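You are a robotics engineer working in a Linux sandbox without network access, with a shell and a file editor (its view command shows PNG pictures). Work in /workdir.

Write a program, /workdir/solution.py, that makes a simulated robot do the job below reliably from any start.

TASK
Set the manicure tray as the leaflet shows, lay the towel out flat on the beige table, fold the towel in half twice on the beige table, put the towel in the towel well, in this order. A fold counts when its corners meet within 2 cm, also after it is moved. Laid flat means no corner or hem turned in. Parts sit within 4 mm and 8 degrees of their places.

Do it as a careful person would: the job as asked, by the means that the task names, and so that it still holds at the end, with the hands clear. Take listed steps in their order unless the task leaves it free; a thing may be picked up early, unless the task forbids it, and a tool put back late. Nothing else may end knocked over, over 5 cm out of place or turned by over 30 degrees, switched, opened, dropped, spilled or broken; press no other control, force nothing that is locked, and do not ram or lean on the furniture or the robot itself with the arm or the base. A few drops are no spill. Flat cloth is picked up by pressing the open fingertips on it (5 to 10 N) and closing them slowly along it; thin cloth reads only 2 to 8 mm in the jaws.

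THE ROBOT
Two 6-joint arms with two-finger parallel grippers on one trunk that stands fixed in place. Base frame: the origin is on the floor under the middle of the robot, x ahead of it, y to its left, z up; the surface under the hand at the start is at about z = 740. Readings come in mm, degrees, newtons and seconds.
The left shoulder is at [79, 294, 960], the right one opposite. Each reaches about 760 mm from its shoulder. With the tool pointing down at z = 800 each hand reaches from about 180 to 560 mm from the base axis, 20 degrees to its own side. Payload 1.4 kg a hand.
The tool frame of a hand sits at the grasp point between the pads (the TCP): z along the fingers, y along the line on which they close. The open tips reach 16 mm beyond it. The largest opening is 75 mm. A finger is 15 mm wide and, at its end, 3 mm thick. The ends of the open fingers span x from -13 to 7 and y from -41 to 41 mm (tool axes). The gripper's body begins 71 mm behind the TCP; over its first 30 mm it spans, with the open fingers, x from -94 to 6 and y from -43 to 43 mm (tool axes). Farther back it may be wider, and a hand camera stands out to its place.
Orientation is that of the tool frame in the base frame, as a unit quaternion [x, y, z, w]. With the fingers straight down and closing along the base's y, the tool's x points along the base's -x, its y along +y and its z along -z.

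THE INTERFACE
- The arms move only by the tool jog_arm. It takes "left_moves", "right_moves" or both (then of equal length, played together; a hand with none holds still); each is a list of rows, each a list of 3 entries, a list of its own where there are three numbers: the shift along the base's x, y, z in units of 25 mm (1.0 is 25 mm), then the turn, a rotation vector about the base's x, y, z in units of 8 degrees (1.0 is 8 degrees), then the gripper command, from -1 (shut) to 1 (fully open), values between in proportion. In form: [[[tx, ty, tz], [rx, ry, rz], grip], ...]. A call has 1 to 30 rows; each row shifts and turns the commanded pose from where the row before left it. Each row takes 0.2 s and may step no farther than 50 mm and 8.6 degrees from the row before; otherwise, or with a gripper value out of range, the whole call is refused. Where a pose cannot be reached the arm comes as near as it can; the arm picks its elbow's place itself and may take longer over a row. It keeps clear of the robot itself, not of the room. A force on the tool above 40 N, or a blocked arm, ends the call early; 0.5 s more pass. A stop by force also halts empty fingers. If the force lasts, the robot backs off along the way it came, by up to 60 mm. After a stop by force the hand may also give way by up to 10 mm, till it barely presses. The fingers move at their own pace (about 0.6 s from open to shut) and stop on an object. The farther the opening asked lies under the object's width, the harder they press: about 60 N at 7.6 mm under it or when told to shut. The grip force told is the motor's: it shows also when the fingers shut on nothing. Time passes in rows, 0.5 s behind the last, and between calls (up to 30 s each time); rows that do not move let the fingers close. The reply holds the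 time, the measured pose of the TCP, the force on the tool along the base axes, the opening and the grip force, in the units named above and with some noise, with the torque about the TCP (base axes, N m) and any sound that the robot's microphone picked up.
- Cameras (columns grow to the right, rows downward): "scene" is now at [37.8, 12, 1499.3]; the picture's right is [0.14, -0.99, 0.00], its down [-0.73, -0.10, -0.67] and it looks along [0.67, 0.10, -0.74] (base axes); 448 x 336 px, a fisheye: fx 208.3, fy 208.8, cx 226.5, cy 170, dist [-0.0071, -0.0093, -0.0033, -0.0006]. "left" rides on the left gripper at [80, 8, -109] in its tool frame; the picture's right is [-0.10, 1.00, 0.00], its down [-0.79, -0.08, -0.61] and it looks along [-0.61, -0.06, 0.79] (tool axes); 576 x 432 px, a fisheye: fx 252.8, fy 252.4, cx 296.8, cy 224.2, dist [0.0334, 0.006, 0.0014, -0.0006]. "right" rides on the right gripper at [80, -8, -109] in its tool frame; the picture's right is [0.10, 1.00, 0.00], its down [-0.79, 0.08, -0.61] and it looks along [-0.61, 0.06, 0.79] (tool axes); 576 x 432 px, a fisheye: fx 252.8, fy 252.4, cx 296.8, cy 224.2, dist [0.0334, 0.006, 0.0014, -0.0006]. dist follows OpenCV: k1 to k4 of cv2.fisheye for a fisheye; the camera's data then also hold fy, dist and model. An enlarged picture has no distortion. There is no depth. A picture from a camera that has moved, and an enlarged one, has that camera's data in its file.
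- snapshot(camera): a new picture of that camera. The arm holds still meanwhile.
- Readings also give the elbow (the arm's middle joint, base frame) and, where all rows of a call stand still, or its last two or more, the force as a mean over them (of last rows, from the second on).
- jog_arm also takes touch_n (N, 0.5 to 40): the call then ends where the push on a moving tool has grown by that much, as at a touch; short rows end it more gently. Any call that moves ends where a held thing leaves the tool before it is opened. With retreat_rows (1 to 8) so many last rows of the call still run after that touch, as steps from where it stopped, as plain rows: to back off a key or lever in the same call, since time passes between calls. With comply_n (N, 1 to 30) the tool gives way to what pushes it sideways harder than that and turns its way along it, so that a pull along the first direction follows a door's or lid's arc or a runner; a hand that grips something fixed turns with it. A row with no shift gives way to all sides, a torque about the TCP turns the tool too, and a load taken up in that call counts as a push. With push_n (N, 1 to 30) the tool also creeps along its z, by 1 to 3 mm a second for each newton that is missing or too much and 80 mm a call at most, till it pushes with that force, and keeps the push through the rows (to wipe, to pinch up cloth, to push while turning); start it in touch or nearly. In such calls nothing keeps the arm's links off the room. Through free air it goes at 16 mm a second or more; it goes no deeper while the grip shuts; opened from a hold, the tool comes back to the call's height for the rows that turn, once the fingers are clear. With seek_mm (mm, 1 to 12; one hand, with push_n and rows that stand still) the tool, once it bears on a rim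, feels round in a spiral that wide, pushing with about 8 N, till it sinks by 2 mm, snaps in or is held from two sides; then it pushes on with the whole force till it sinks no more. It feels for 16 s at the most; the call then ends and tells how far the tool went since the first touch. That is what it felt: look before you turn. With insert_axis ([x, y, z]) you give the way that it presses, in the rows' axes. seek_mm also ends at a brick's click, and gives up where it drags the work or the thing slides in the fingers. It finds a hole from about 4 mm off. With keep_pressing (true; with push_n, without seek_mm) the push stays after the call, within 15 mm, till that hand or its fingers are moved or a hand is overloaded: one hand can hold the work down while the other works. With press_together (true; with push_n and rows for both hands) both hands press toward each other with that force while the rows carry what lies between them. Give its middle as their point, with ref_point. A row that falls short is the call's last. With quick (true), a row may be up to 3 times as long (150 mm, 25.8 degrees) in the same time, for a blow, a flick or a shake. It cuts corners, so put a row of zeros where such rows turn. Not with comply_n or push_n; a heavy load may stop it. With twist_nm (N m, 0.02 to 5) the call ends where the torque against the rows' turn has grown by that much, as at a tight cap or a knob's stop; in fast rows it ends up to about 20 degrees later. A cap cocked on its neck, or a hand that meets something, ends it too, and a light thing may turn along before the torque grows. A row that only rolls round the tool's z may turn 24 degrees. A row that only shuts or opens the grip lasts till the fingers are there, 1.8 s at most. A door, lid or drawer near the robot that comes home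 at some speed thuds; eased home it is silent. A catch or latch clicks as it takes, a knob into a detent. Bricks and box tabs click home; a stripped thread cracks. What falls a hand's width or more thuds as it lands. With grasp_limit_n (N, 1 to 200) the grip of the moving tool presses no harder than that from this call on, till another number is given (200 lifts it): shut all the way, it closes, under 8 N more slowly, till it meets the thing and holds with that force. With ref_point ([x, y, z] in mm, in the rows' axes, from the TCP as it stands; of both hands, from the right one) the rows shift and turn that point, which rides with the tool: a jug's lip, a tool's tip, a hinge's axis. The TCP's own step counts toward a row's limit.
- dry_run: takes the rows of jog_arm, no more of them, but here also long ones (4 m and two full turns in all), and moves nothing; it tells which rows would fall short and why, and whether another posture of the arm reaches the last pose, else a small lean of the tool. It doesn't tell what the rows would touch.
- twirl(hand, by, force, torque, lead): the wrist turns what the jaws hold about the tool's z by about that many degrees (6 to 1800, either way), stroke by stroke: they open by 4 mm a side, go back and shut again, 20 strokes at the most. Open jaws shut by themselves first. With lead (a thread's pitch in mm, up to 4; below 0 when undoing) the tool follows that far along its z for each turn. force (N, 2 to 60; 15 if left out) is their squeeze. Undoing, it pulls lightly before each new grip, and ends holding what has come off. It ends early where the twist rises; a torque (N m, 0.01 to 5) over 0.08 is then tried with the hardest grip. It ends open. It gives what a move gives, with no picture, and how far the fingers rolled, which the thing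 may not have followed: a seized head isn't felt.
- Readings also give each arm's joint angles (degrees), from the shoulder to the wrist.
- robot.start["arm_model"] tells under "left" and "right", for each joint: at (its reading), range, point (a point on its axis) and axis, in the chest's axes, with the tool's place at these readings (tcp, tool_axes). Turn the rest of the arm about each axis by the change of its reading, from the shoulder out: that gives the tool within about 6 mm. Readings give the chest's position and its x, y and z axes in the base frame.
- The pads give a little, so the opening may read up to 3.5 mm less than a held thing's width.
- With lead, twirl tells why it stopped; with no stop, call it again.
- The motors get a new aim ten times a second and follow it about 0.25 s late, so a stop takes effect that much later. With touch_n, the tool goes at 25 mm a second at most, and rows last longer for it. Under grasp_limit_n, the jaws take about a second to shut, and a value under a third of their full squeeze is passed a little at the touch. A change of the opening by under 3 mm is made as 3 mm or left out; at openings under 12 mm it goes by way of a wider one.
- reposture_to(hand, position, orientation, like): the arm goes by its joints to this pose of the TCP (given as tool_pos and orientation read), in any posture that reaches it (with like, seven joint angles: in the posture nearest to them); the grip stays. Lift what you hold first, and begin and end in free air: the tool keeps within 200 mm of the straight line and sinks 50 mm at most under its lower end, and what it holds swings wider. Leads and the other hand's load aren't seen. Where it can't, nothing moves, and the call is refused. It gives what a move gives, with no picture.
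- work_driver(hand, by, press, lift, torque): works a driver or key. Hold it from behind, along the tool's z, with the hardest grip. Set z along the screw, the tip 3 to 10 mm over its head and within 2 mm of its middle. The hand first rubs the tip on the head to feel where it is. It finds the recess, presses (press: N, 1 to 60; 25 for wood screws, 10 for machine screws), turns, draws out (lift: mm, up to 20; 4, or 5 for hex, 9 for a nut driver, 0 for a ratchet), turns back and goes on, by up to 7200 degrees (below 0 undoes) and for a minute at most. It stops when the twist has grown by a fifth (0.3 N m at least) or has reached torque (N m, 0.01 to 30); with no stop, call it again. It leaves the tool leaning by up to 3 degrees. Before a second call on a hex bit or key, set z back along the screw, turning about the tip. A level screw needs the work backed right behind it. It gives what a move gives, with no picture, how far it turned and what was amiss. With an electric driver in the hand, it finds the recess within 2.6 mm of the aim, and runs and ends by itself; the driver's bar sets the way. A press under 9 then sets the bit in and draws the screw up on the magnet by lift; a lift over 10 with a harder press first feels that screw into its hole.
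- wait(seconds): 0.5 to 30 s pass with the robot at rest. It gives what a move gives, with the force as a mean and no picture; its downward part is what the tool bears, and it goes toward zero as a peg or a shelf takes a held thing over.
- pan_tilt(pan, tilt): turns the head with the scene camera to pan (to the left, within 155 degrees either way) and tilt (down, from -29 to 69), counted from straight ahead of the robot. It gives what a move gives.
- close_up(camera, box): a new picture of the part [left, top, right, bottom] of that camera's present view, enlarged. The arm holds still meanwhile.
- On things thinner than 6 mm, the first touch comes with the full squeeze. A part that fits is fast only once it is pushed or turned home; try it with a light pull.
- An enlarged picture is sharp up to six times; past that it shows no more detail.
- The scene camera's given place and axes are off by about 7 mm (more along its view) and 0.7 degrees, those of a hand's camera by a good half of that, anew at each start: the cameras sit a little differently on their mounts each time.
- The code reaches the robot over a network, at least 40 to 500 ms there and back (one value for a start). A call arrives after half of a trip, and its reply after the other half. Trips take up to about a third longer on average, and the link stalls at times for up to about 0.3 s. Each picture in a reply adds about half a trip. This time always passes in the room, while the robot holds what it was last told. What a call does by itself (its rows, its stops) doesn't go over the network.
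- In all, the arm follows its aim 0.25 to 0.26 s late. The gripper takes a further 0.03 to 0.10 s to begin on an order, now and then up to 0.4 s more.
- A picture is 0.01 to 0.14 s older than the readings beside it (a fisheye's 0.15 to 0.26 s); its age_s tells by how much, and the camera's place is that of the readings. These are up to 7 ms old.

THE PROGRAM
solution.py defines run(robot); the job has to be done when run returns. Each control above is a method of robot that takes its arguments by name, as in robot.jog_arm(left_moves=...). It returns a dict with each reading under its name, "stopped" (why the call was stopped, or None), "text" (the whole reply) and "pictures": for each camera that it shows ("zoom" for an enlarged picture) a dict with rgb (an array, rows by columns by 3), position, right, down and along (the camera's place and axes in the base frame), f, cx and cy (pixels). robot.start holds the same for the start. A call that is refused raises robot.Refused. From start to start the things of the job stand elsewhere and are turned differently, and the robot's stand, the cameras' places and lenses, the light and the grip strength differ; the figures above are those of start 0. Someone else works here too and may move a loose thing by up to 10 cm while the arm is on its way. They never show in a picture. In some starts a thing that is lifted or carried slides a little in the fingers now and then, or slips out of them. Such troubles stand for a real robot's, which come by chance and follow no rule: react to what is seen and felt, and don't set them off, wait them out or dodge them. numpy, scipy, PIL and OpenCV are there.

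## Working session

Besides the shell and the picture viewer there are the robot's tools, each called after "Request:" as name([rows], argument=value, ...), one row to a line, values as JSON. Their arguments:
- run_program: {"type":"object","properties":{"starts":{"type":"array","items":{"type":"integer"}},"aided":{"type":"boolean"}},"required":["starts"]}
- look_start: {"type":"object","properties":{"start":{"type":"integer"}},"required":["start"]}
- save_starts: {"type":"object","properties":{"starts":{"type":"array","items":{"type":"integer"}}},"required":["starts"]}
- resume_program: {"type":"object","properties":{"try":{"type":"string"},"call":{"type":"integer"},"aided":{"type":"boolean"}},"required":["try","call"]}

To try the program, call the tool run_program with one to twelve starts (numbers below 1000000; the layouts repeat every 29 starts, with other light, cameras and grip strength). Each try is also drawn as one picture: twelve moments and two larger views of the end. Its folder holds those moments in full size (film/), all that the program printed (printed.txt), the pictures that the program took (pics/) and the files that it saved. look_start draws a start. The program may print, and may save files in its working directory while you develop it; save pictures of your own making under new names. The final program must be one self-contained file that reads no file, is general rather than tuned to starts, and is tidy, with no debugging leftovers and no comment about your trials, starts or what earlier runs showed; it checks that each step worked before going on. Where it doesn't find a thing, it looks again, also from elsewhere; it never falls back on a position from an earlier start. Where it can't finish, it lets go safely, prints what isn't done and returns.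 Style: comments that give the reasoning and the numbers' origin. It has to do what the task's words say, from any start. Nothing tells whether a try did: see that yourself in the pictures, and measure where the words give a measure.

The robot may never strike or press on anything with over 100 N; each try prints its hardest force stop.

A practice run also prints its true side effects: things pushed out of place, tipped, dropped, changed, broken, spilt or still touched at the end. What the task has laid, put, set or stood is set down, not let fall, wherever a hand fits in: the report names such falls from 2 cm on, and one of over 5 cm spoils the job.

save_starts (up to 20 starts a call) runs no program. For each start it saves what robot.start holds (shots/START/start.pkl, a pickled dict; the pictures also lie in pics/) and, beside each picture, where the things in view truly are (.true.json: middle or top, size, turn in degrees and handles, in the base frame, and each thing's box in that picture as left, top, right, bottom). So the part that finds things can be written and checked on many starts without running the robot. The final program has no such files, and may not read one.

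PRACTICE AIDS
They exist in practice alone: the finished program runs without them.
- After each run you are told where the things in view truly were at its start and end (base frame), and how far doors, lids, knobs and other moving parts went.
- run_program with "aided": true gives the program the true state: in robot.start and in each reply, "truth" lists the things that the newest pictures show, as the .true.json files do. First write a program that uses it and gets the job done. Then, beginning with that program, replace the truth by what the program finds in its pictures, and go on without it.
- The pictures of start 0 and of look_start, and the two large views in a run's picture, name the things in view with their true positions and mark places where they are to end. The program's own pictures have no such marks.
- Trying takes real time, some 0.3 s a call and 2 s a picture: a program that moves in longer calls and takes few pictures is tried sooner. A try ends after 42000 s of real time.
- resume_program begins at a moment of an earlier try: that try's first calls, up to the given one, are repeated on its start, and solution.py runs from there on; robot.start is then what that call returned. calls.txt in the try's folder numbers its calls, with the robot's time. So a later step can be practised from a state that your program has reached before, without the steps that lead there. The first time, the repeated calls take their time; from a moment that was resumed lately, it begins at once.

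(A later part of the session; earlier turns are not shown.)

```bash
cd /workdir; cat src/e_arm.py src/f_room.py
```

```text
class Trouble(Exception):
    """A step did not work; the caller looks again and retries, or gives up."""


class NoWay(Trouble):
    """A move was not begun, because no clear way for it was found."""


def between(a, b, t):
    """The pose a fraction t of the way from pose a to pose b."""
    return a[0] + (b[0] - a[0]) * t, rot(rotvec(b[1] @ a[1].T) * t) @ a[1]


def pose_gap(a, b):
    cos = (np.sum(a[1] * b[1]) - 1) / 2
    return np.linalg.norm(b[0] - a[0]), math.degrees(math.acos(max(-1.0, min(1.0, cos))))


def line(poses, step, turn=6.0):
    """Poses along straight lines through the given ones, one for each row of 0.2 s."""
    out = []
    for a, b in zip(poses[:-1], poses[1:]):
        mm, deg = pose_gap(a, b)
        n = int(max(mm / step, deg / turn)) + 1
        out += [between(a, b, (i + 1) / n) for i in range(n)]
    return out


def grip_for(opening):
    return float(np.clip(opening / 37.5 - 1, -1, 1))


# Friction leaves each joint about this many degrees behind its command, and each
# gives way like a spring of so many N m per radian; both were read off the arm.
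FRICTION_LAG = np.array([0.25, 1.1, 0.9, 0.7, 0.85, 0.85])
STIFFNESS = np.array([80.0, 80.0, 80.0, 10.0, 10.0, 10.0])
EMPTY = 1.5                                     # jaws that read less than this hold nothing
TIP = 16.0                                      # the fingertips' reach beyond the TCP
# Corrections of an arm, all found anew from pictures of the tray: six joint zeros, their
# play and their sag (degrees), the shift (mm) and lean (degrees) of the arm's foot, and the
# shift and turn of the camera on its mount. Their usual values, and their spread:
CORRECTION_START = np.r_[np.zeros(6), -0.16, -0.08, -0.03, -0.02, -0.12, -0.08,
                         -0.1, 0.25, 0.35, -0.85, -0.5, 0.0, 0.0, 0.0, 0.0, 0.0, -1.0, np.zeros(6)]
CORRECTION_SPREAD = np.r_[[3.0] * 6, [0.06] * 6, [0.3] * 6, [5.0] * 3, [0.4] * 2, [3.5] * 3, [0.35] * 3]


def corrected_joints(q, lean, fix):
    """True joint angles from those read: each joint sags in step with the weight's lever on it."""
    r = np.radians(q)
    pitch = r[1] + r[2] + r[3]
    lever = np.array([r[0], math.sin(r[1]), math.cos(r[1] + r[2]), math.sin(pitch), math.sin(r[4]) * math.cos(pitch),
                      math.sin(pitch) * math.sin(r[5]) + math.cos(pitch) * math.cos(r[5]) * math.sin(r[4])])
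    return q + fix[:6] + fix[6:12] * lean + fix[12:18] * lever


def footing(hand, fix):
    """Turn and shift that take the arm's own frame to the frame of the table."""
    foot, R = np.array([60.0, 300.0 * SIDE[hand], 900.0]), rx(fix[21]) @ ry(fix[22])
    return R, foot + fix[18:21] - R @ foot


def drive(plans, **options):
    """Plays commanded joint angles and grips, {arm: (commands, grips)}, for one arm or both."""
    arms = list(plans)
    todo = [{arm: (forward(arm.hand, plans[arm][0][k]), float(plans[arm][1][k])) for arm in arms}
            for k in range(len(plans[arms[0]][0]))]
    while todo:
        steps, last = [], {arm: (arm.command, arm.grip) for arm in arms}
        for step in todo:
            # A row may be 50 mm and 8.6 degrees long at the most.
            n = int(max(max(mm / 48.0, deg / 8.3) for mm, deg in (pose_gap(last[arm][0], step[arm][0]) for arm in arms))) + 1
            steps += [{arm: (between(last[arm][0], step[arm][0], (i + 1) / n), step[arm][1]) for arm in arms} for i in range(n)]
            last = step
        count = math.ceil(len(steps) / math.ceil(len(steps) / 30))
        moves = {arm.hand + "_moves": jog_rows(arm.command, [step[arm] for step in steps[:count]]) for arm in arms}
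        reply = arms[0].robot.jog_arm(**moves, **options)
        for arm in arms:
            arm.command, arm.grip = steps[count - 1][arm]
            arm.read(reply)
        why = reply.get("stopped") or next((text for name, text in reply.items() if "out of reach" in name), None)
        if why:
            for arm in (arms[0], arms[0].other):
                arm.resume(reply)
            # Cloth that settles in the jaws ends a call just as a thing that falls out does.
            if "left the tool" not in why or min(arm.opening for arm in arms) < EMPTY:
                raise Trouble("the arm stopped: %s" % why)
            count = int(re.search(r"row (\d+)", why).group(1))
        todo = steps[count:]


def allowed(ways):
    """Whether the robot's self-check passes these runs of true joint angles, {arm: joints}."""
    moves = {}
    for arm, joints in ways.items():
        picks = np.linspace(0, len(joints) - 1, min(len(joints), 30)).round().astype(int)
        moves[arm.hand + "_moves"] = jog_rows(arm.command, [(forward(arm.hand, arm.to_reading(joints[k])), arm.grip) for k in picks])
    try:
        return "would meet" not in arm.robot.dry_run(**moves)["text"]
    except arm.robot.Refused:
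        return True


def jog_rows(pose, steps):
    rows = []
    for (p, R), grip in steps:
        rows.append([((p - pose[0]) / 25).tolist(), (np.degrees(rotvec(R @ pose[1].T)) / 8).tolist(), grip])
        pose = p, R
    return rows


class Arm:
    """Moves one arm through true poses, making up for its reading errors and its friction."""

    def __init__(self, robot, hand):
        self.robot, self.hand, self.other = robot, hand, None
        self.set_fix(CORRECTION_START.copy())
        self.grip = 1.0
        self.load = np.zeros((0, 4))            # spheres (tool axes, radius) over what it carries
        self.command = self._read_pose(robot.start)
        self.lead = np.zeros(6)                 # how far the command runs ahead of each joint
        self.read(robot.start)
        view = View(robot.start["pictures"][hand])
        p, R = self.command
        self.mount = R.T @ (view.p - p), R.T @ view.R

    def set_fix(self, fix):
        self.fix, self.foot = fix, footing(self.hand, fix)

    def _read_pose(self, reply):
        return (np.array(reply[self.hand + "_tool_pos"], float),
                Rotation.from_quat(reply[self.hand + "_orientation"]).as_matrix())

    def read(self, reply):
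        self.reply = {name: value for name, value in reply.items() if name.startswith(self.hand)}
        self.q = inverse(self.hand, *self._read_pose(reply))
        self.lag = inverse(self.hand, *self.command) - self.q
        self.opening = float(reply[self.hand + "_opening"])
        self.force = np.array(reply[self.hand + "_contact_force"], float)

    def resume(self, reply):
        """A stop of either arm leaves both commands unknown; gives the present pose as a new one."""
        self.command, self.lead = self._read_pose(reply), np.zeros(6)
        try:
            reply = self.robot.reposture_to(hand=self.hand, position=self.command[0].tolist(),
                                            orientation=list(reply[self.hand + "_orientation"]),
                                            like=list(reply[self.hand + "_joint angles"]))
        except self.robot.Refused:
            pass
        self.read(reply)

    @property
    def lean(self):
        """Which way each joint's play is taken up, from -1 to 1."""
        return np.clip(self.lag / (0.6 * FRICTION_LAG), -1, 1)

    def joints(self):
        return corrected_joints(self.q, self.lean, self.fix)

    def forward(self, q):
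        p, axes = forward(self.hand, np.asarray(q))
        return p @ self.foot[0].T + self.foot[1], self.foot[0] @ axes

    def inverse(self, p, axes):
        return inverse(self.hand, (p - self.foot[1]) @ self.foot[0], self.foot[0].T @ axes)

    def pose(self):
        return self.forward(self.joints())

    def heading(self, p):
        return math.degrees(math.atan2(p[1] - 300.0 * SIDE[self.hand], p[0] - 60.0))

    def camera_in_tool(self, fix=None):
        fix = self.fix if fix is None else fix
        return self.mount[0] + fix[23:26], rot(np.radians(fix[26:29])) @ self.mount[1]

    def to_reading(self, q_true, lean=0.0):
        return q_true - (corrected_joints(q_true, lean, self.fix) - q_true)

    def margin(self, q):
        """Degrees left to the nearest joint limit at true joint angles, less for poses out of reach."""
        return joint_margin(q - self.fix[:6])

    def commands(self, joints, start=None):
        """Commands that lead each joint through true angles by most of its friction lag."""
        out, last = [], self.joints() if start is None else start
        for q in joints:
            moving = np.abs(q - last) > 0.04
            self.lead = np.where(moving, 0.8 * FRICTION_LAG * np.sign(q - last), self.lead)
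            last = np.where(moving, q, last)
            out.append(np.clip(self.to_reading(q, self.lead / FRICTION_LAG) + self.lead, JOINT_LOW + [1, 1, 20, 1, 1, 1], JOINT_HIGH - 1))
        return out

    def play(self, joints, opening=None, still=1, **options):
        commands = self.commands(joints)
        commands += commands[-1:] * still
        drive({self: (commands, [self.grip if opening is None else grip_for(opening)] * len(commands))}, **options)

    def solve(self, poses):
        joints = self.inverse(*map(np.array, zip(*poses)))
        if self.margin(joints).min() < -2:
            raise NoWay("a pose on the way is out of reach")
        return list(joints)

    def through(self, poses, step=25.0, turn=6.0, opening=None, still=1, **options):
        """Straight lines from where the tool is through true poses; step is mm a row."""
        self.play(self.solve(line([self.pose()] + list(poses), step, turn)), opening, still, **options)

    def curve(self, corners, step=35.0, start=None):
        """Joint angles on straight lines in joint space, easing in and out."""
        joints, last = [], self.joints() if start is None else start
        for q in corners:
            mm, deg = pose_gap(forward(self.hand, last), forward(self.hand, q))
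            n = int(1.3 * max(mm / step, deg / 7.0, np.abs(q - last).max() / 8.0)) + 1
            joints += [last + (q - last) * (k - 0.08 * math.sin(2 * math.pi * k)) for k in np.arange(1, n + 1) / n]
            last = q
        return joints

    def swing(self, corners, opening=None, step=35.0):
        self.play(self.curve(corners, step), opening)

    def settle(self, p, R, mm=0.8, tries=5):
        """Brings the tool at rest to a true pose in free air, joint by joint."""
        want = self.solve([(p, R)])[0]
        for _ in range(tries):
            far, deg = pose_gap(self.pose(), (p, R))
            if far < mm and deg < 0.6 * mm:
                break
            miss = want - self.joints()
            # A joint that is already pulled the right way needs only the missing
            # angle; one that has to turn back must cross its dead band first.
            pulled = self.lag * np.sign(miss) > 0.6 * FRICTION_LAG
            lead = np.where(pulled, self.lag, 0.8 * FRICTION_LAG * np.sign(miss))
            there = np.abs(miss) < np.array([0.05, 0.05, 0.06, 0.12, 0.15, 0.25])
            self.lead = np.where(there, 0.7 * self.lag, lead)
            drive({self: ([self.q + np.where(there, 0.0, miss) + self.lead] * 2, [self.grip] * 2)})
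        return pose_gap(self.pose(), (p, R))[0]

    def pressing(self, force):
        """How far each joint's command must run ahead to push with this force at the fingertips."""
        q = self.joints()
        p, R = self.forward(q + np.vstack([np.zeros(6), 0.01 * np.eye(6)]))
        tips = p + R[..., 2] * TIP
        torque = (tips[1:] - tips[0]) @ np.asarray(force, float) / math.radians(0.01) / 1000
        return np.degrees(torque / STIFFNESS)

    def jaws(self, opening, rows=2, **options):
        """Sets the opening in mm while the arm holds still."""
        self.grip = grip_for(opening)
        still = [[[0, 0, 0], [0, 0, 0], self.grip]] * rows
        self.read(self.robot.jog_arm(**{self.hand + "_moves": still}, **options))
        return self.opening

    def _placed(self, pic):
        view = View(pic)
        p, R = self.pose()
        mount_p, mount_R = self.camera_in_tool()
        view.p, view.R = p + R @ mount_p, R @ mount_R
        return view

    def look(self):
        """A picture from the hand's camera, with the camera's corrected place."""
        return self._placed(self.robot.snapshot(camera=self.hand)["pictures"][self.hand])

    def look_closely(self, view, points, border=12):
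        """An enlarged picture of the part of a view that holds these points."""
        box = box_around(view, points, border, 96)
        return self._placed(self.robot.close_up(camera=self.hand, box=box)["pictures"]["zoom"])


def box_around(view, points, border, least):
    """A square box inside the picture; least is the side at which enlarging stays sharp."""
    px = view.project(points)
    low, high = px.min(0), px.max(0)
    size = np.array(view.rgb.shape[1::-1], float)
    half = min(max((high - low).max() / 2 + border, least / 2), size.min() / 2 - 1)
    middle = np.clip((low + high) / 2, half, size - half - 1)
    return [int(round(v)) for v in np.r_[middle - half, middle + half]]


def hand_shape():
    """Spheres (x, y, z, radius; tool axes) over the shut gripper, and how each moves as it opens.

    A finger is a wedge: its back edge slants to x = -94 and it thickens from 3 to 33 mm."""
    spheres = []
    for z, back in ((16, -9), (8, -14), (-1, -21), (-10, -30), (-19, -40), (-28, -52), (-37, -70), (-46, -94), (-57, -94)):
        for x in np.linspace(back, 6, int((6 - back) / 13) + 2):
            spheres += [(x, side * y, z, 0, side) for y in (0, 3 + 0.4 * (16 - z)) for side in (-0.5, 0.5)]
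    spheres = [(x, 2 * y, z, r, side) for x, y, z, r, side in spheres]
    spheres += [(x, y, -73, 14, 0) for x in (-82, -56, -30, -6) for y in (-33, -11, 11, 33)]       # rail
    spheres += [(-44, 0, z, 31, 0) for z in (-100, -130, -160)] + [(-82, 0, -100, 18, 0)]          # motors
    spheres += [(x, 0, -124, 12, 0) for x in (10, 35, 60)] + [(88, y, -120, 17, 0) for y in (-8, 8)]  # camera
    return np.array(spheres, float)


HAND_SHAPE = hand_shape()


def arm_shapes(arm, joints, opening):
    """Spheres over the hand, what it carries and the links, for each set of joint angles.

    The centres come twice: where they truly are, and where the robot reads them to be."""
    own = np.vstack([HAND_SHAPE[:, :3] + HAND_SHAPE[:, 4:] * [0, opening, 0], arm.load[:, :3]])
    both = np.array([joints, np.subtract(joints, arm.fix[:6])])
    p, R, (shoulder, elbow, joint, wrist, outward) = forward(arm.hand, both, links=True)
    links = [wrist + 35 * outward, wrist + 62 * outward, joint, joint + 45 * outward, (shoulder + 2 * elbow) / 3]
    links += [elbow + t * (joint - elbow) for t in (0.0, 0.2, 0.4, 0.6, 0.8)]
    centres = np.concatenate([own @ np.swapaxes(R, -1, -2) + p[..., None, :], np.stack(links, -2)], -2)
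    centres[0] = centres[0] @ arm.foot[0].T + arm.foot[1]
    return centres, np.r_[HAND_SHAPE[:, 3], arm.load[:, 3], 36, 36, 44, 36, 44, 52, 48, 44, 42, 42]


def gaps_to(solids, centres, radii):
    gaps, middles = np.full(len(centres), 999.0), centres[:, :len(HAND_SHAPE)].mean(1)
    for solid in solids:
        # The whole hand lies within 170 mm of its middle; farther things can only meet the links.
        near = solid.distance(middles) < 230
        gaps = np.minimum(gaps, (solid.distance(centres[:, -10:]) - radii[-10:]).min(1))
        if near.any():
            gaps[near] = np.minimum(gaps[near], (solid.distance(centres[near]) - radii).min(1))
    return gaps


def gaps_between(shapes, other):
    """Gaps from many postures of one arm to one of the other, less 10 mm for their sway.

    The robot's self-check keeps a hand some 20 to 30 mm farther off the other arm's links."""
    def coarse(centres, radii):
        # Every fifth of the fingers' points will do for this.
        some = (radii > 0) | (np.arange(len(radii)) % 5 == 0)
        return centres[..., some, :], (radii + np.r_[np.zeros(len(radii) - 10), [16] * 5, [26] * 5])[some]

    (own, radii), (far, far_radii) = coarse(*shapes), coarse(*other)
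    apart = [(spatial.distance.cdist(a.reshape(-1, 3), b) - far_radii).min(1) for a, b in zip(own, far)]
    return (np.min(apart, 0).reshape(-1, len(radii)) - radii).min(1) - 10


class Solid:
    """A box, or a cylinder about its own z, that the arms keep clear of."""

    def __init__(self, centre, R, half, cylinder=False):
        self.centre, self.R, self.half, self.cylinder = np.array(centre, float), R, np.array(half, float), cylinder

    def distance(self, points):
        d = np.abs((points - self.centre) @ self.R)
        if self.cylinder:
            d = np.stack([np.hypot(d[..., 0], d[..., 1]) - self.half[0], d[..., 2] - self.half[2]], -1)
        else:
            d = d - self.half
        return np.linalg.norm(np.maximum(d, 0), axis=-1) + np.minimum(d.max(-1), 0)


def upright_box(low, high):
    return Solid((np.array(low) + high) / 2, np.eye(3), (np.array(high) - low) / 2)


class Room:
    """What stands around the arms, and ways between it."""

    def __init__(self, arms):
        self.arms = arms
        self.solids = {}
        self.caution = 0.0
        # The robot's own beam, mast and arm feet, as far as its self-check keeps an arm off them.
        self.body = [upright_box([-100, -440, 745], [163, 440, 856]), Solid([10, 0, 1200], np.eye(3), [63, 63, 400], True)]
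        self.body += [Solid([60, 300 * side, 920], np.eye(3), [60, 60, 75], True) for side in SIDE.values()]

    @contextlib.contextmanager
    def careful(self, mm):
        """Meanwhile every gap counts as so much less; for ways that the self-check has refused."""
        self.caution = mm
        try:
            yield
        finally:
            self.caution = 0.0

    def other_arm(self, arm):
        centres, radii = arm_shapes(arm.other, [arm.other.joints()], arm.other.opening)
        return centres[:, 0], radii

    def gaps(self, arm, joints, opening, skip=()):
        """For each set of joint angles the least distance to anything, the other arm included."""
        gaps, shapes = self.gaps_to_things(arm, joints, opening, skip)
        return np.minimum(gaps, gaps_between(shapes, self.other_arm(arm)) - self.caution)

    def gaps_to_things(self, arm, joints, opening, skip=()):
        (centres, read), radii = shapes = arm_shapes(arm, joints, opening)
        # The fingertips have to work near the table, so there the gap counts from their
        # own level: it is only asked that the rest of the hand stays higher up.
        slack = np.zeros(len(radii))
        slack[:len(HAND_SHAPE)] = np.clip(HAND_SHAPE[:, 2] + 40, 0, 56) * 0.5
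        slack[len(HAND_SHAPE):len(HAND_SHAPE) + len(arm.load)] = 30
        # The self-check goes by the joints' readings, not by their true angles.
        return np.min([(centres[..., 2] - radii + slack).min(1) - TABLE_Z,
                       gaps_to([solid for name, solid in self.solids.items() if name not in skip], centres, radii) - self.caution / 3,
                       gaps_to(self.body, centres, radii) + 12, gaps_to(self.body, read, radii) - 4 - self.caution], 0), shapes

    def route(self, arm, goal, opening, start=None, skip=(), keep=25.0):
        """Corners in joint space of a short way to goal that keeps so many mm off things.

        The shortest way through a set of likely and random postures is tried leg by leg."""
        start = arm.joints() if start is None else start
        ends = self.gaps(arm, [start, goal], opening, skip)
        ends_p = arm.forward([start, goal])[0]

        def clear(joints):
            away = np.linalg.norm(arm.forward(joints)[0][:, None] - ends_p, axis=2)
            need = np.minimum(keep, (np.minimum(ends, 12.0) - 3.0 + 0.1 * away).min(1))
            return self.gaps(arm, joints, opening, skip) >= need

        def raised(q, mm):
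            p, R = arm.forward(q)
            for lean in (0, 15, 30):
                heading = rz(arm.heading(p))
                up = arm.inverse(p + mm * UP, heading @ ry(-lean) @ heading.T @ R)
                if arm.margin(up) > 2:
                    return up
            return q

        if clear(arm.curve([goal], 25.0, start)).all():
            return [goal]
        rng = np.random.default_rng(0)
        vias = [raised(q, mm) for q in (start, (start + goal) / 2, goal) for mm in (40, 90, 160)]
        vias += [np.array([q[0], -10, -5, -20, 0, q[5]]) for q in (start, goal)]
        vias += [start + (goal - start) * rng.uniform() + rng.normal(0, 0.3 + k / 70, 6) * [20, 20, 20, 25, 20, 40]
                 - [0, 12, 0, 0, 0, 0] for k in range(90)]
        vias += [arm.inverse(p + rng.normal(0, 50, 3) + 50 * UP, R) for p, R in map(arm.forward, (start, goal)) for _ in range(25)]
        vias = np.array(vias)[arm.margin(np.array(vias)) > 2]
        nodes = np.vstack([start, goal, vias[clear(vias)]])
        cost = spatial.distance.squareform(spatial.distance.pdist(nodes * [1, 1, 1, 0.6, 0.6, 0.3]) + 8.0)
        tried = set()
        for _ in range(60):
            before = csgraph.dijkstra(cost, indices=1, return_predecessors=True)[1]
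            if before[0] < 0:
                break
            way = [0]
            while way[-1] != 1:
                way.append(before[way[-1]])
            for a, b in zip(way[:-1], way[1:]):
                if (a, b) not in tried and not clear(arm.curve([nodes[b]], 25.0, nodes[a])).all():
                    cost[a, b] = cost[b, a] = 0.0
                    break
                tried.add((a, b))
            else:
                return list(nodes[way[1:]])
        if keep < 25:
            raise NoWay("no clear way for the %s arm" % arm.hand)
        first, last = (self.way_out(arm, q, opening, skip) for q in (start, goal))
        return first[1:] + self.route(arm, last[-1], opening, first[-1], skip, 12.0) + last[-2::-1]

    def way_out(self, arm, q, opening, skip):
        """Small steps out of a tight place, each to where the arm is freest."""
        rng, way, gap = np.random.default_rng(0), [q], self.gaps(arm, [q], opening, skip)[0]
        for _ in range(14):
            tries = np.array([t for t in way[-1] + rng.normal(0, 1, (60, 6)) * [1.2, 1.5, 2, 3, 3, 4] if arm.margin(t) > 0] or way[-1:])
            gaps = self.gaps(arm, tries, opening, skip)
            if gap > 50 or gaps.max() <= gap:
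                break
            way, gap = way + [tries[gaps.argmax()]], gaps.max()
        return way

    def travel(self, arm, goal, opening=None, step=35.0, skip=(), then=()):
        """Goes to goal on a way that the self-check passes, as it must the joint angles that then follow."""
        for caution in (0.0, 12.0, 30.0):
            with self.careful(caution):
                corners = self.route(arm, goal, max(arm.opening, opening or 0.0), skip=skip)
            if allowed({arm: arm.curve(corners, step) + list(then)}):
                return arm.swing(corners, opening, step)
        raise NoWay("the %s arm would meet the robot itself" % arm.hand)
```

```bash
cd /workdir; cat src/g_rig.py
```

```text
def tray_pose(place):
    """Axes and origin of the tray from its x, y and turn."""
    return rz(place[2]), np.array([place[0], place[1], TABLE_Z])


def fit_tray(view, place, filled=(), search=0.0):
    R, p = tray_pose(place)
    fit = TrayFit(view, view.R.T @ R, view.R.T @ (p - view.p), filled)
    return (fit.search(search) if search else fit).refine()


def tray_place(fit):
    """The x, y and turn of the tray that a fit stands for."""
    R, p = fit.view.R @ fit.R, fit.view.p + fit.view.R @ fit.t
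    return np.array([p[0], p[1], math.degrees(math.atan2(R[1, 0], R[0, 0]))])


class Plan:
    """A picture redrawn from straight above, true for things at height z."""

    def __init__(self, view, low, high, z, mm=1.0):
        self.low, self.mm = np.array(low, float), mm
        x, y = np.meshgrid(np.arange(low[0], high[0], mm), np.arange(low[1], high[1], mm))
        self.xy = np.dstack([x, y])
        px = view.project(np.dstack([x, y, np.full_like(x, z)]))
        self.seen = view.inside(px)
        self.rgb = cv2.remap(view.rgb, px.astype(np.float32), None, cv2.INTER_LINEAR)

    def to_mm(self, px):
        return self.low + np.asarray(px, float) * self.mm

    def to_px(self, xy):
        return (np.asarray(xy, float)[..., :2] - self.low) / self.mm


class Rig:
    """Both arms and the head camera, brought to one frame by pictures of the tray."""

    def __init__(self, robot):
        self.robot = robot
        self.arms = {hand: Arm(robot, hand) for hand in SIDE}
        self.arms["left"].other, self.arms["right"].other = self.arms["right"], self.arms["left"]
        self.head_fix = np.zeros(3), np.eye(3)
        self.tray = None
        self.wide = None
        self.room = Room(self.arms)
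        self.front = self.side = None

    def rest_joints(self, hand):
        """Raised and drawn back, where the arm hides nothing from the head camera."""
        return np.array([0.0, -45.0, 5.0, -35.0, 0.0, 0.0])

    def _head_view(self, pic):
        view = View(pic)
        view.p, view.R = view.p + view.R @ self.head_fix[0], view.R @ self.head_fix[1]
        return view

    def overview(self):
        self.wide = self._head_view(self.robot.snapshot(camera="scene")["pictures"]["scene"])
        return self.wide

    def close_view(self, points, border=4):
        box = box_around(self.wide, points, border, 74)
        return self._head_view(self.robot.close_up(camera="scene", box=box)["pictures"]["zoom"])

    def table_colour(self):
        """Log colour of the bare table: the commonest colour in front of the robot."""
        plan = Plan(self.wide, (270, -600), (600, 400), TABLE_Z, 6.0)
        colours = log_colour(plan.rgb[plan.seen])
        chroma = colours[:, :2] - colours[:, 1:]
        near = np.linalg.norm(chroma[::10, None] - chroma[None], axis=2) < 0.05
        return np.median(colours[near[near.sum(1).argmax()]], 0)

    def tray_corners(self, place=None):
        R, p = tray_pose(self.tray if place is None else place)
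        return np.array([[a * TRAY_HALF[0], b * TRAY_HALF[1], TRAY_TOP]
                         for a, b in ((-1, -1), (1, -1), (1, 1), (-1, 1))]) @ R.T + p

    def find_tray(self, filled=()):
        """Finds the tray anywhere on the table from the head; returns its fit."""
        self.overview()
        plan = Plan(self.wide, (150, -500), (800, 450), TABLE_Z + TRAY_TOP, 4.0)
        c = log_colour(plan.rgb) - self.table_colour()
        # Wood is 0.33 warmer than the table; everything else here is cooler or far redder.
        wood = (np.abs(warmth(c) - 0.42) < 0.25) & (np.abs(c[..., 0] - c[..., 1] - 0.15) < 0.2)
        wood = wood.astype(np.float32)
        grid = np.dstack(np.meshgrid(np.arange(-55, 56), np.arange(-55, 56))) * plan.mm
        best = -1e9
        for turn in range(0, 180, 3):
            beyond = (np.abs(grid @ rz(turn)[:2, :2]) - TRAY_HALF).max(2)
            score = cv2.filter2D(wood, -1, (beyond < 0) - 1.0 * ((beyond > 4) & (beyond < 24)))
            if score.max() > best:
                best = score.max()
                place = np.r_[plan.to_mm(np.unravel_index(score.argmax(), score.shape)[::-1]), turn]
        view = self.close_view(self.tray_corners(place))
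        fits = [fit_tray(view, place + [0, 0, flip + d], filled).refine((14, 9, 6, 4, 3, 2, 2))
                for flip in (0, 180) for d in (-3, 0, 3)]
        fit = max(fits, key=lambda f: f.count)
        if fit.share < 0.55 or fit.count < 180:
            raise Trouble("the tray is not in view")
        return fit

    def find_table(self):
        """Finds the table's front and left edges, and with them the wall and the window sill.

        The wall stands 15 mm behind the left edge; the sill juts out by 50 mm."""
        view = self.close_view(np.array([[150.0, 100.0, TABLE_Z], [150.0, 620.0, TABLE_Z], [750.0, 620.0, TABLE_Z]]))
        plan = Plan(view, (120, 120), (700, 660), TABLE_Z, 2.0)
        c = cv2.GaussianBlur(log_colour(plan.rgb), (0, 0), 0.8)
        x, y = plan.xy[0, :, 0], plan.xy[:, 0, 1]
        # The grey wall is about 0.25 cooler than the table.
        cooler = np.median(warmth(c[:-8, x > 300]) - warmth(c[8:, x > 300]), 1) * (y[4:-4] > 340)
        if cooler.max() < 0.08:
            raise Trouble("the table's edge is not in view")
        self.side = float(y[4:-4][cooler > 0.9 * cooler.max()].mean()) - 4
        # In front, the table's rim is the last step from dark to light; beyond it only shadows vary.
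        light = c[y < self.side - 20].mean(2)
        lighter = np.percentile(light[:, 6:] - light[:, :-6], 35, axis=0) * (x[3:-3] < 340)
        peaks = (lighter == ndimage.maximum_filter1d(lighter, 7)) & (lighter > min(0.15, 0.9 * lighter.max()))
        self.front = float(x[3:-3][peaks].max())
        self.room.solids["wall"] = upright_box([-600, self.side + 12, 0], [1500, self.side + 500, 2500])
        self.room.solids["sill"] = upright_box([-600, self.side - 38, 985], [self.front + 200, self.side + 500, 1035])

    def set_tray(self, place):
        self.tray = place
        R, p = tray_pose(place)
        self.room.solids["tray"] = Solid(p, R, np.r_[TRAY_HALF, TRAY_TOP])

    def survey_poses(self, hand):
        """Varied poses, well above everything, from which the hand camera sees the tray."""
        rng, side, found = np.random.default_rng(0), SIDE[hand], []
        for _ in range(900):
            p = np.array([rng.uniform(230, 480), self.tray[1] + side * rng.uniform(-40, 260), rng.uniform(915, 960)])
            heading = math.degrees(math.atan2(p[1] - 300 * side, p[0] - 60))
            R = tool_R(heading, rng.uniform(-15, 30), rng.uniform(-20, 20)) @ rz(rng.uniform(-90, 90))
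            mount_p, mount_R = self.arms[hand].mount
            eye = p + R @ mount_p
            seen = (self.tray_corners() - eye) @ R @ mount_R
            # In the camera's axes the gripper hides what lies below the picture's middle.
            across, down = np.degrees(np.arctan2(seen[:, :2], seen[:, 2:])).T
            if (joint_margin(inverse(hand, p, R)) > 6 and eye[2] > 960 and max(eye[1], p[1], (p - R @ TCP_FROM_WRIST)[1]) < 300 and np.abs(across).max() < 62
                    and down.min() > -52 and down.mean() < -8):
                found.append(inverse(hand, p, R))
        found = [q for q, gap in zip(found, self.room.gaps(self.arms[hand], found, 75.0) if found else ()) if gap > 35]
        if len(found) < 12:
            raise Trouble("the tray cannot be seen from the %s hand" % hand)
        found, chosen = np.array(found), [0]
        scaled = found / found.std(0)
        while len(chosen) < 12:
            chosen.append(int(np.linalg.norm(scaled[:, None] - scaled[chosen], axis=2).min(1).argmax()))
        tour, left = [self.arms[hand].joints()], [found[i] for i in chosen]
        while left:
            tour.append(left.pop(int(np.argmin([np.linalg.norm(q - tour[-1]) for q in left]))))
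        return tour[1:]

    def _solve(self, samples):
        """Least squares for the tray's place and both arms' corrections."""
        hands, n = list(SIDE), len(CORRECTION_START)

        def misfit(x):
            tray_R, tray_p = tray_pose(x[:3])
            out = [(x[:3] - self.tray) / [15.0, 15.0, 1.5]]
            fixes = {hand: x[3 + i * n:3 + (i + 1) * n] for i, hand in enumerate(hands)}
            feet = {hand: footing(hand, fixes[hand]) for hand in hands}
            out += [(fix - CORRECTION_START) / CORRECTION_SPREAD for fix in fixes.values()]
            for hand, q, lean, fit_R, fit_t in samples:
                p, R = forward(hand, corrected_joints(q, lean, fixes[hand]))
                foot_R, foot_t = feet[hand]
                p, R = foot_R @ p + foot_t, foot_R @ R
                mount_p, mount_R = self.arms[hand].camera_in_tool(fixes[hand])
                seen_R = tray_R @ fit_R.T @ mount_R.T
                seen_p = tray_p - tray_R @ fit_R.T @ fit_t - seen_R @ mount_p
                # One picture tells the tool's pose to about 0.6 mm and 0.12 degrees.
                turn = seen_R @ R.T
                out += [(p - seen_p) / 0.6, np.degrees((turn - turn.T)[[2, 0, 1], [1, 2, 0]] / 2) / 0.12]
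            return np.concatenate(out)

        start = np.concatenate([self.tray] + [self.arms[hand].fix for hand in hands])
        result = optimize.least_squares(misfit, start, loss="soft_l1", f_scale=2.0, max_nfev=25, x_scale="jac")
        self.tray = result.x[:3]
        for i, hand in enumerate(hands):
            self.arms[hand].set_fix(result.x[3 + i * n:3 + (i + 1) * n])
        return 0.6 * np.linalg.norm(result.fun[3 + 2 * n:].reshape(-1, 6)[:, :3], axis=1)

    def _fix_head(self, fit):
        """Shifts and turns the head camera on its mount so that it sees the tray where it is."""
        view = fit.view
        R, p = tray_pose(self.tray)
        given_R, given_t = view.R.T @ R, view.R.T @ (p - view.p)
        turn = rotvec(fit.R @ given_R.T)
        seen = np.r_[fit.t - rot(turn) @ given_t, turn]
        # The mount is off by about 7 mm and 0.7 degrees; edges err together, hence the 0.1.
        prior = np.diag([1 / 7.0 ** 2] * 3 + [1 / 0.012 ** 2] * 3)
        d = np.linalg.solve(0.1 * fit.info + prior, 0.1 * fit.info @ seen)
        shift, turn = -rot(d[3:]).T @ d[:3], rot(d[3:]).T
        self.head_fix = self.head_fix[0] + self.head_fix[1] @ shift, self.head_fix[1] @ turn

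    def go_rest(self, hand):
        arm = self.arms[hand]
        if np.abs(arm.joints() - self.rest_joints(hand)).max() > 5:
            self.room.travel(arm, self.rest_joints(hand), step=45.0)
        # In free air friction explains 7 mm and 3.5 degrees; more means that the record of the command is off.
        if (np.array(pose_gap(arm.command, forward(hand, arm.q))) > (9.0, 4.5)).any():
            print("DBG resync", hand, pose_gap(arm.command, forward(hand, arm.q)))
            arm.resume(arm.reply)

    def rest_both(self):
        """The right arm goes first, as it may pen the left one in at the wall; else the other way round."""
        try:
            self.go_rest("right")
        except Trouble:
            self.go_rest("left")
            self.go_rest("right")
        self.go_rest("left")

    def calibrate(self):
        self.robot.pan_tilt(pan=0, tilt=60)
        self.rest_both()
        for _ in range(3):
            before = self.tray = tray_place(self.find_tray())
            samples = []
            for hand, arm in self.arms.items():
                for q in self.survey_poses(hand):
                    try:
                        self.room.travel(arm, q)
                    except Trouble:
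                        continue
                    arm.jaws(75, rows=2)
                    fit = fit_tray(arm.look(), before, search=7.0)
                    if fit.share > 0.65 and fit.count > 170:
                        samples.append((hand, arm.q, arm.lean, fit.R, fit.t))
                self.go_rest(hand)
            fit = self.find_tray()
            moved = np.abs(wrap(tray_place(fit) - before)) > [3.0, 3.0, 0.7]
            enough = all(sum(s[0] == hand for s in samples) >= 6 for hand in SIDE)
            if enough and not moved.any():
                misses = self._solve(samples)
                self.samples = samples
                self._fix_head(fit)
                print("DBG calib", len(samples), np.round(misses, 1), self.tray, before)
                self.overview()
                self.set_tray(self.tray)
                self.find_table()
                return
        raise Trouble("the cameras could not be set against the tray")
```

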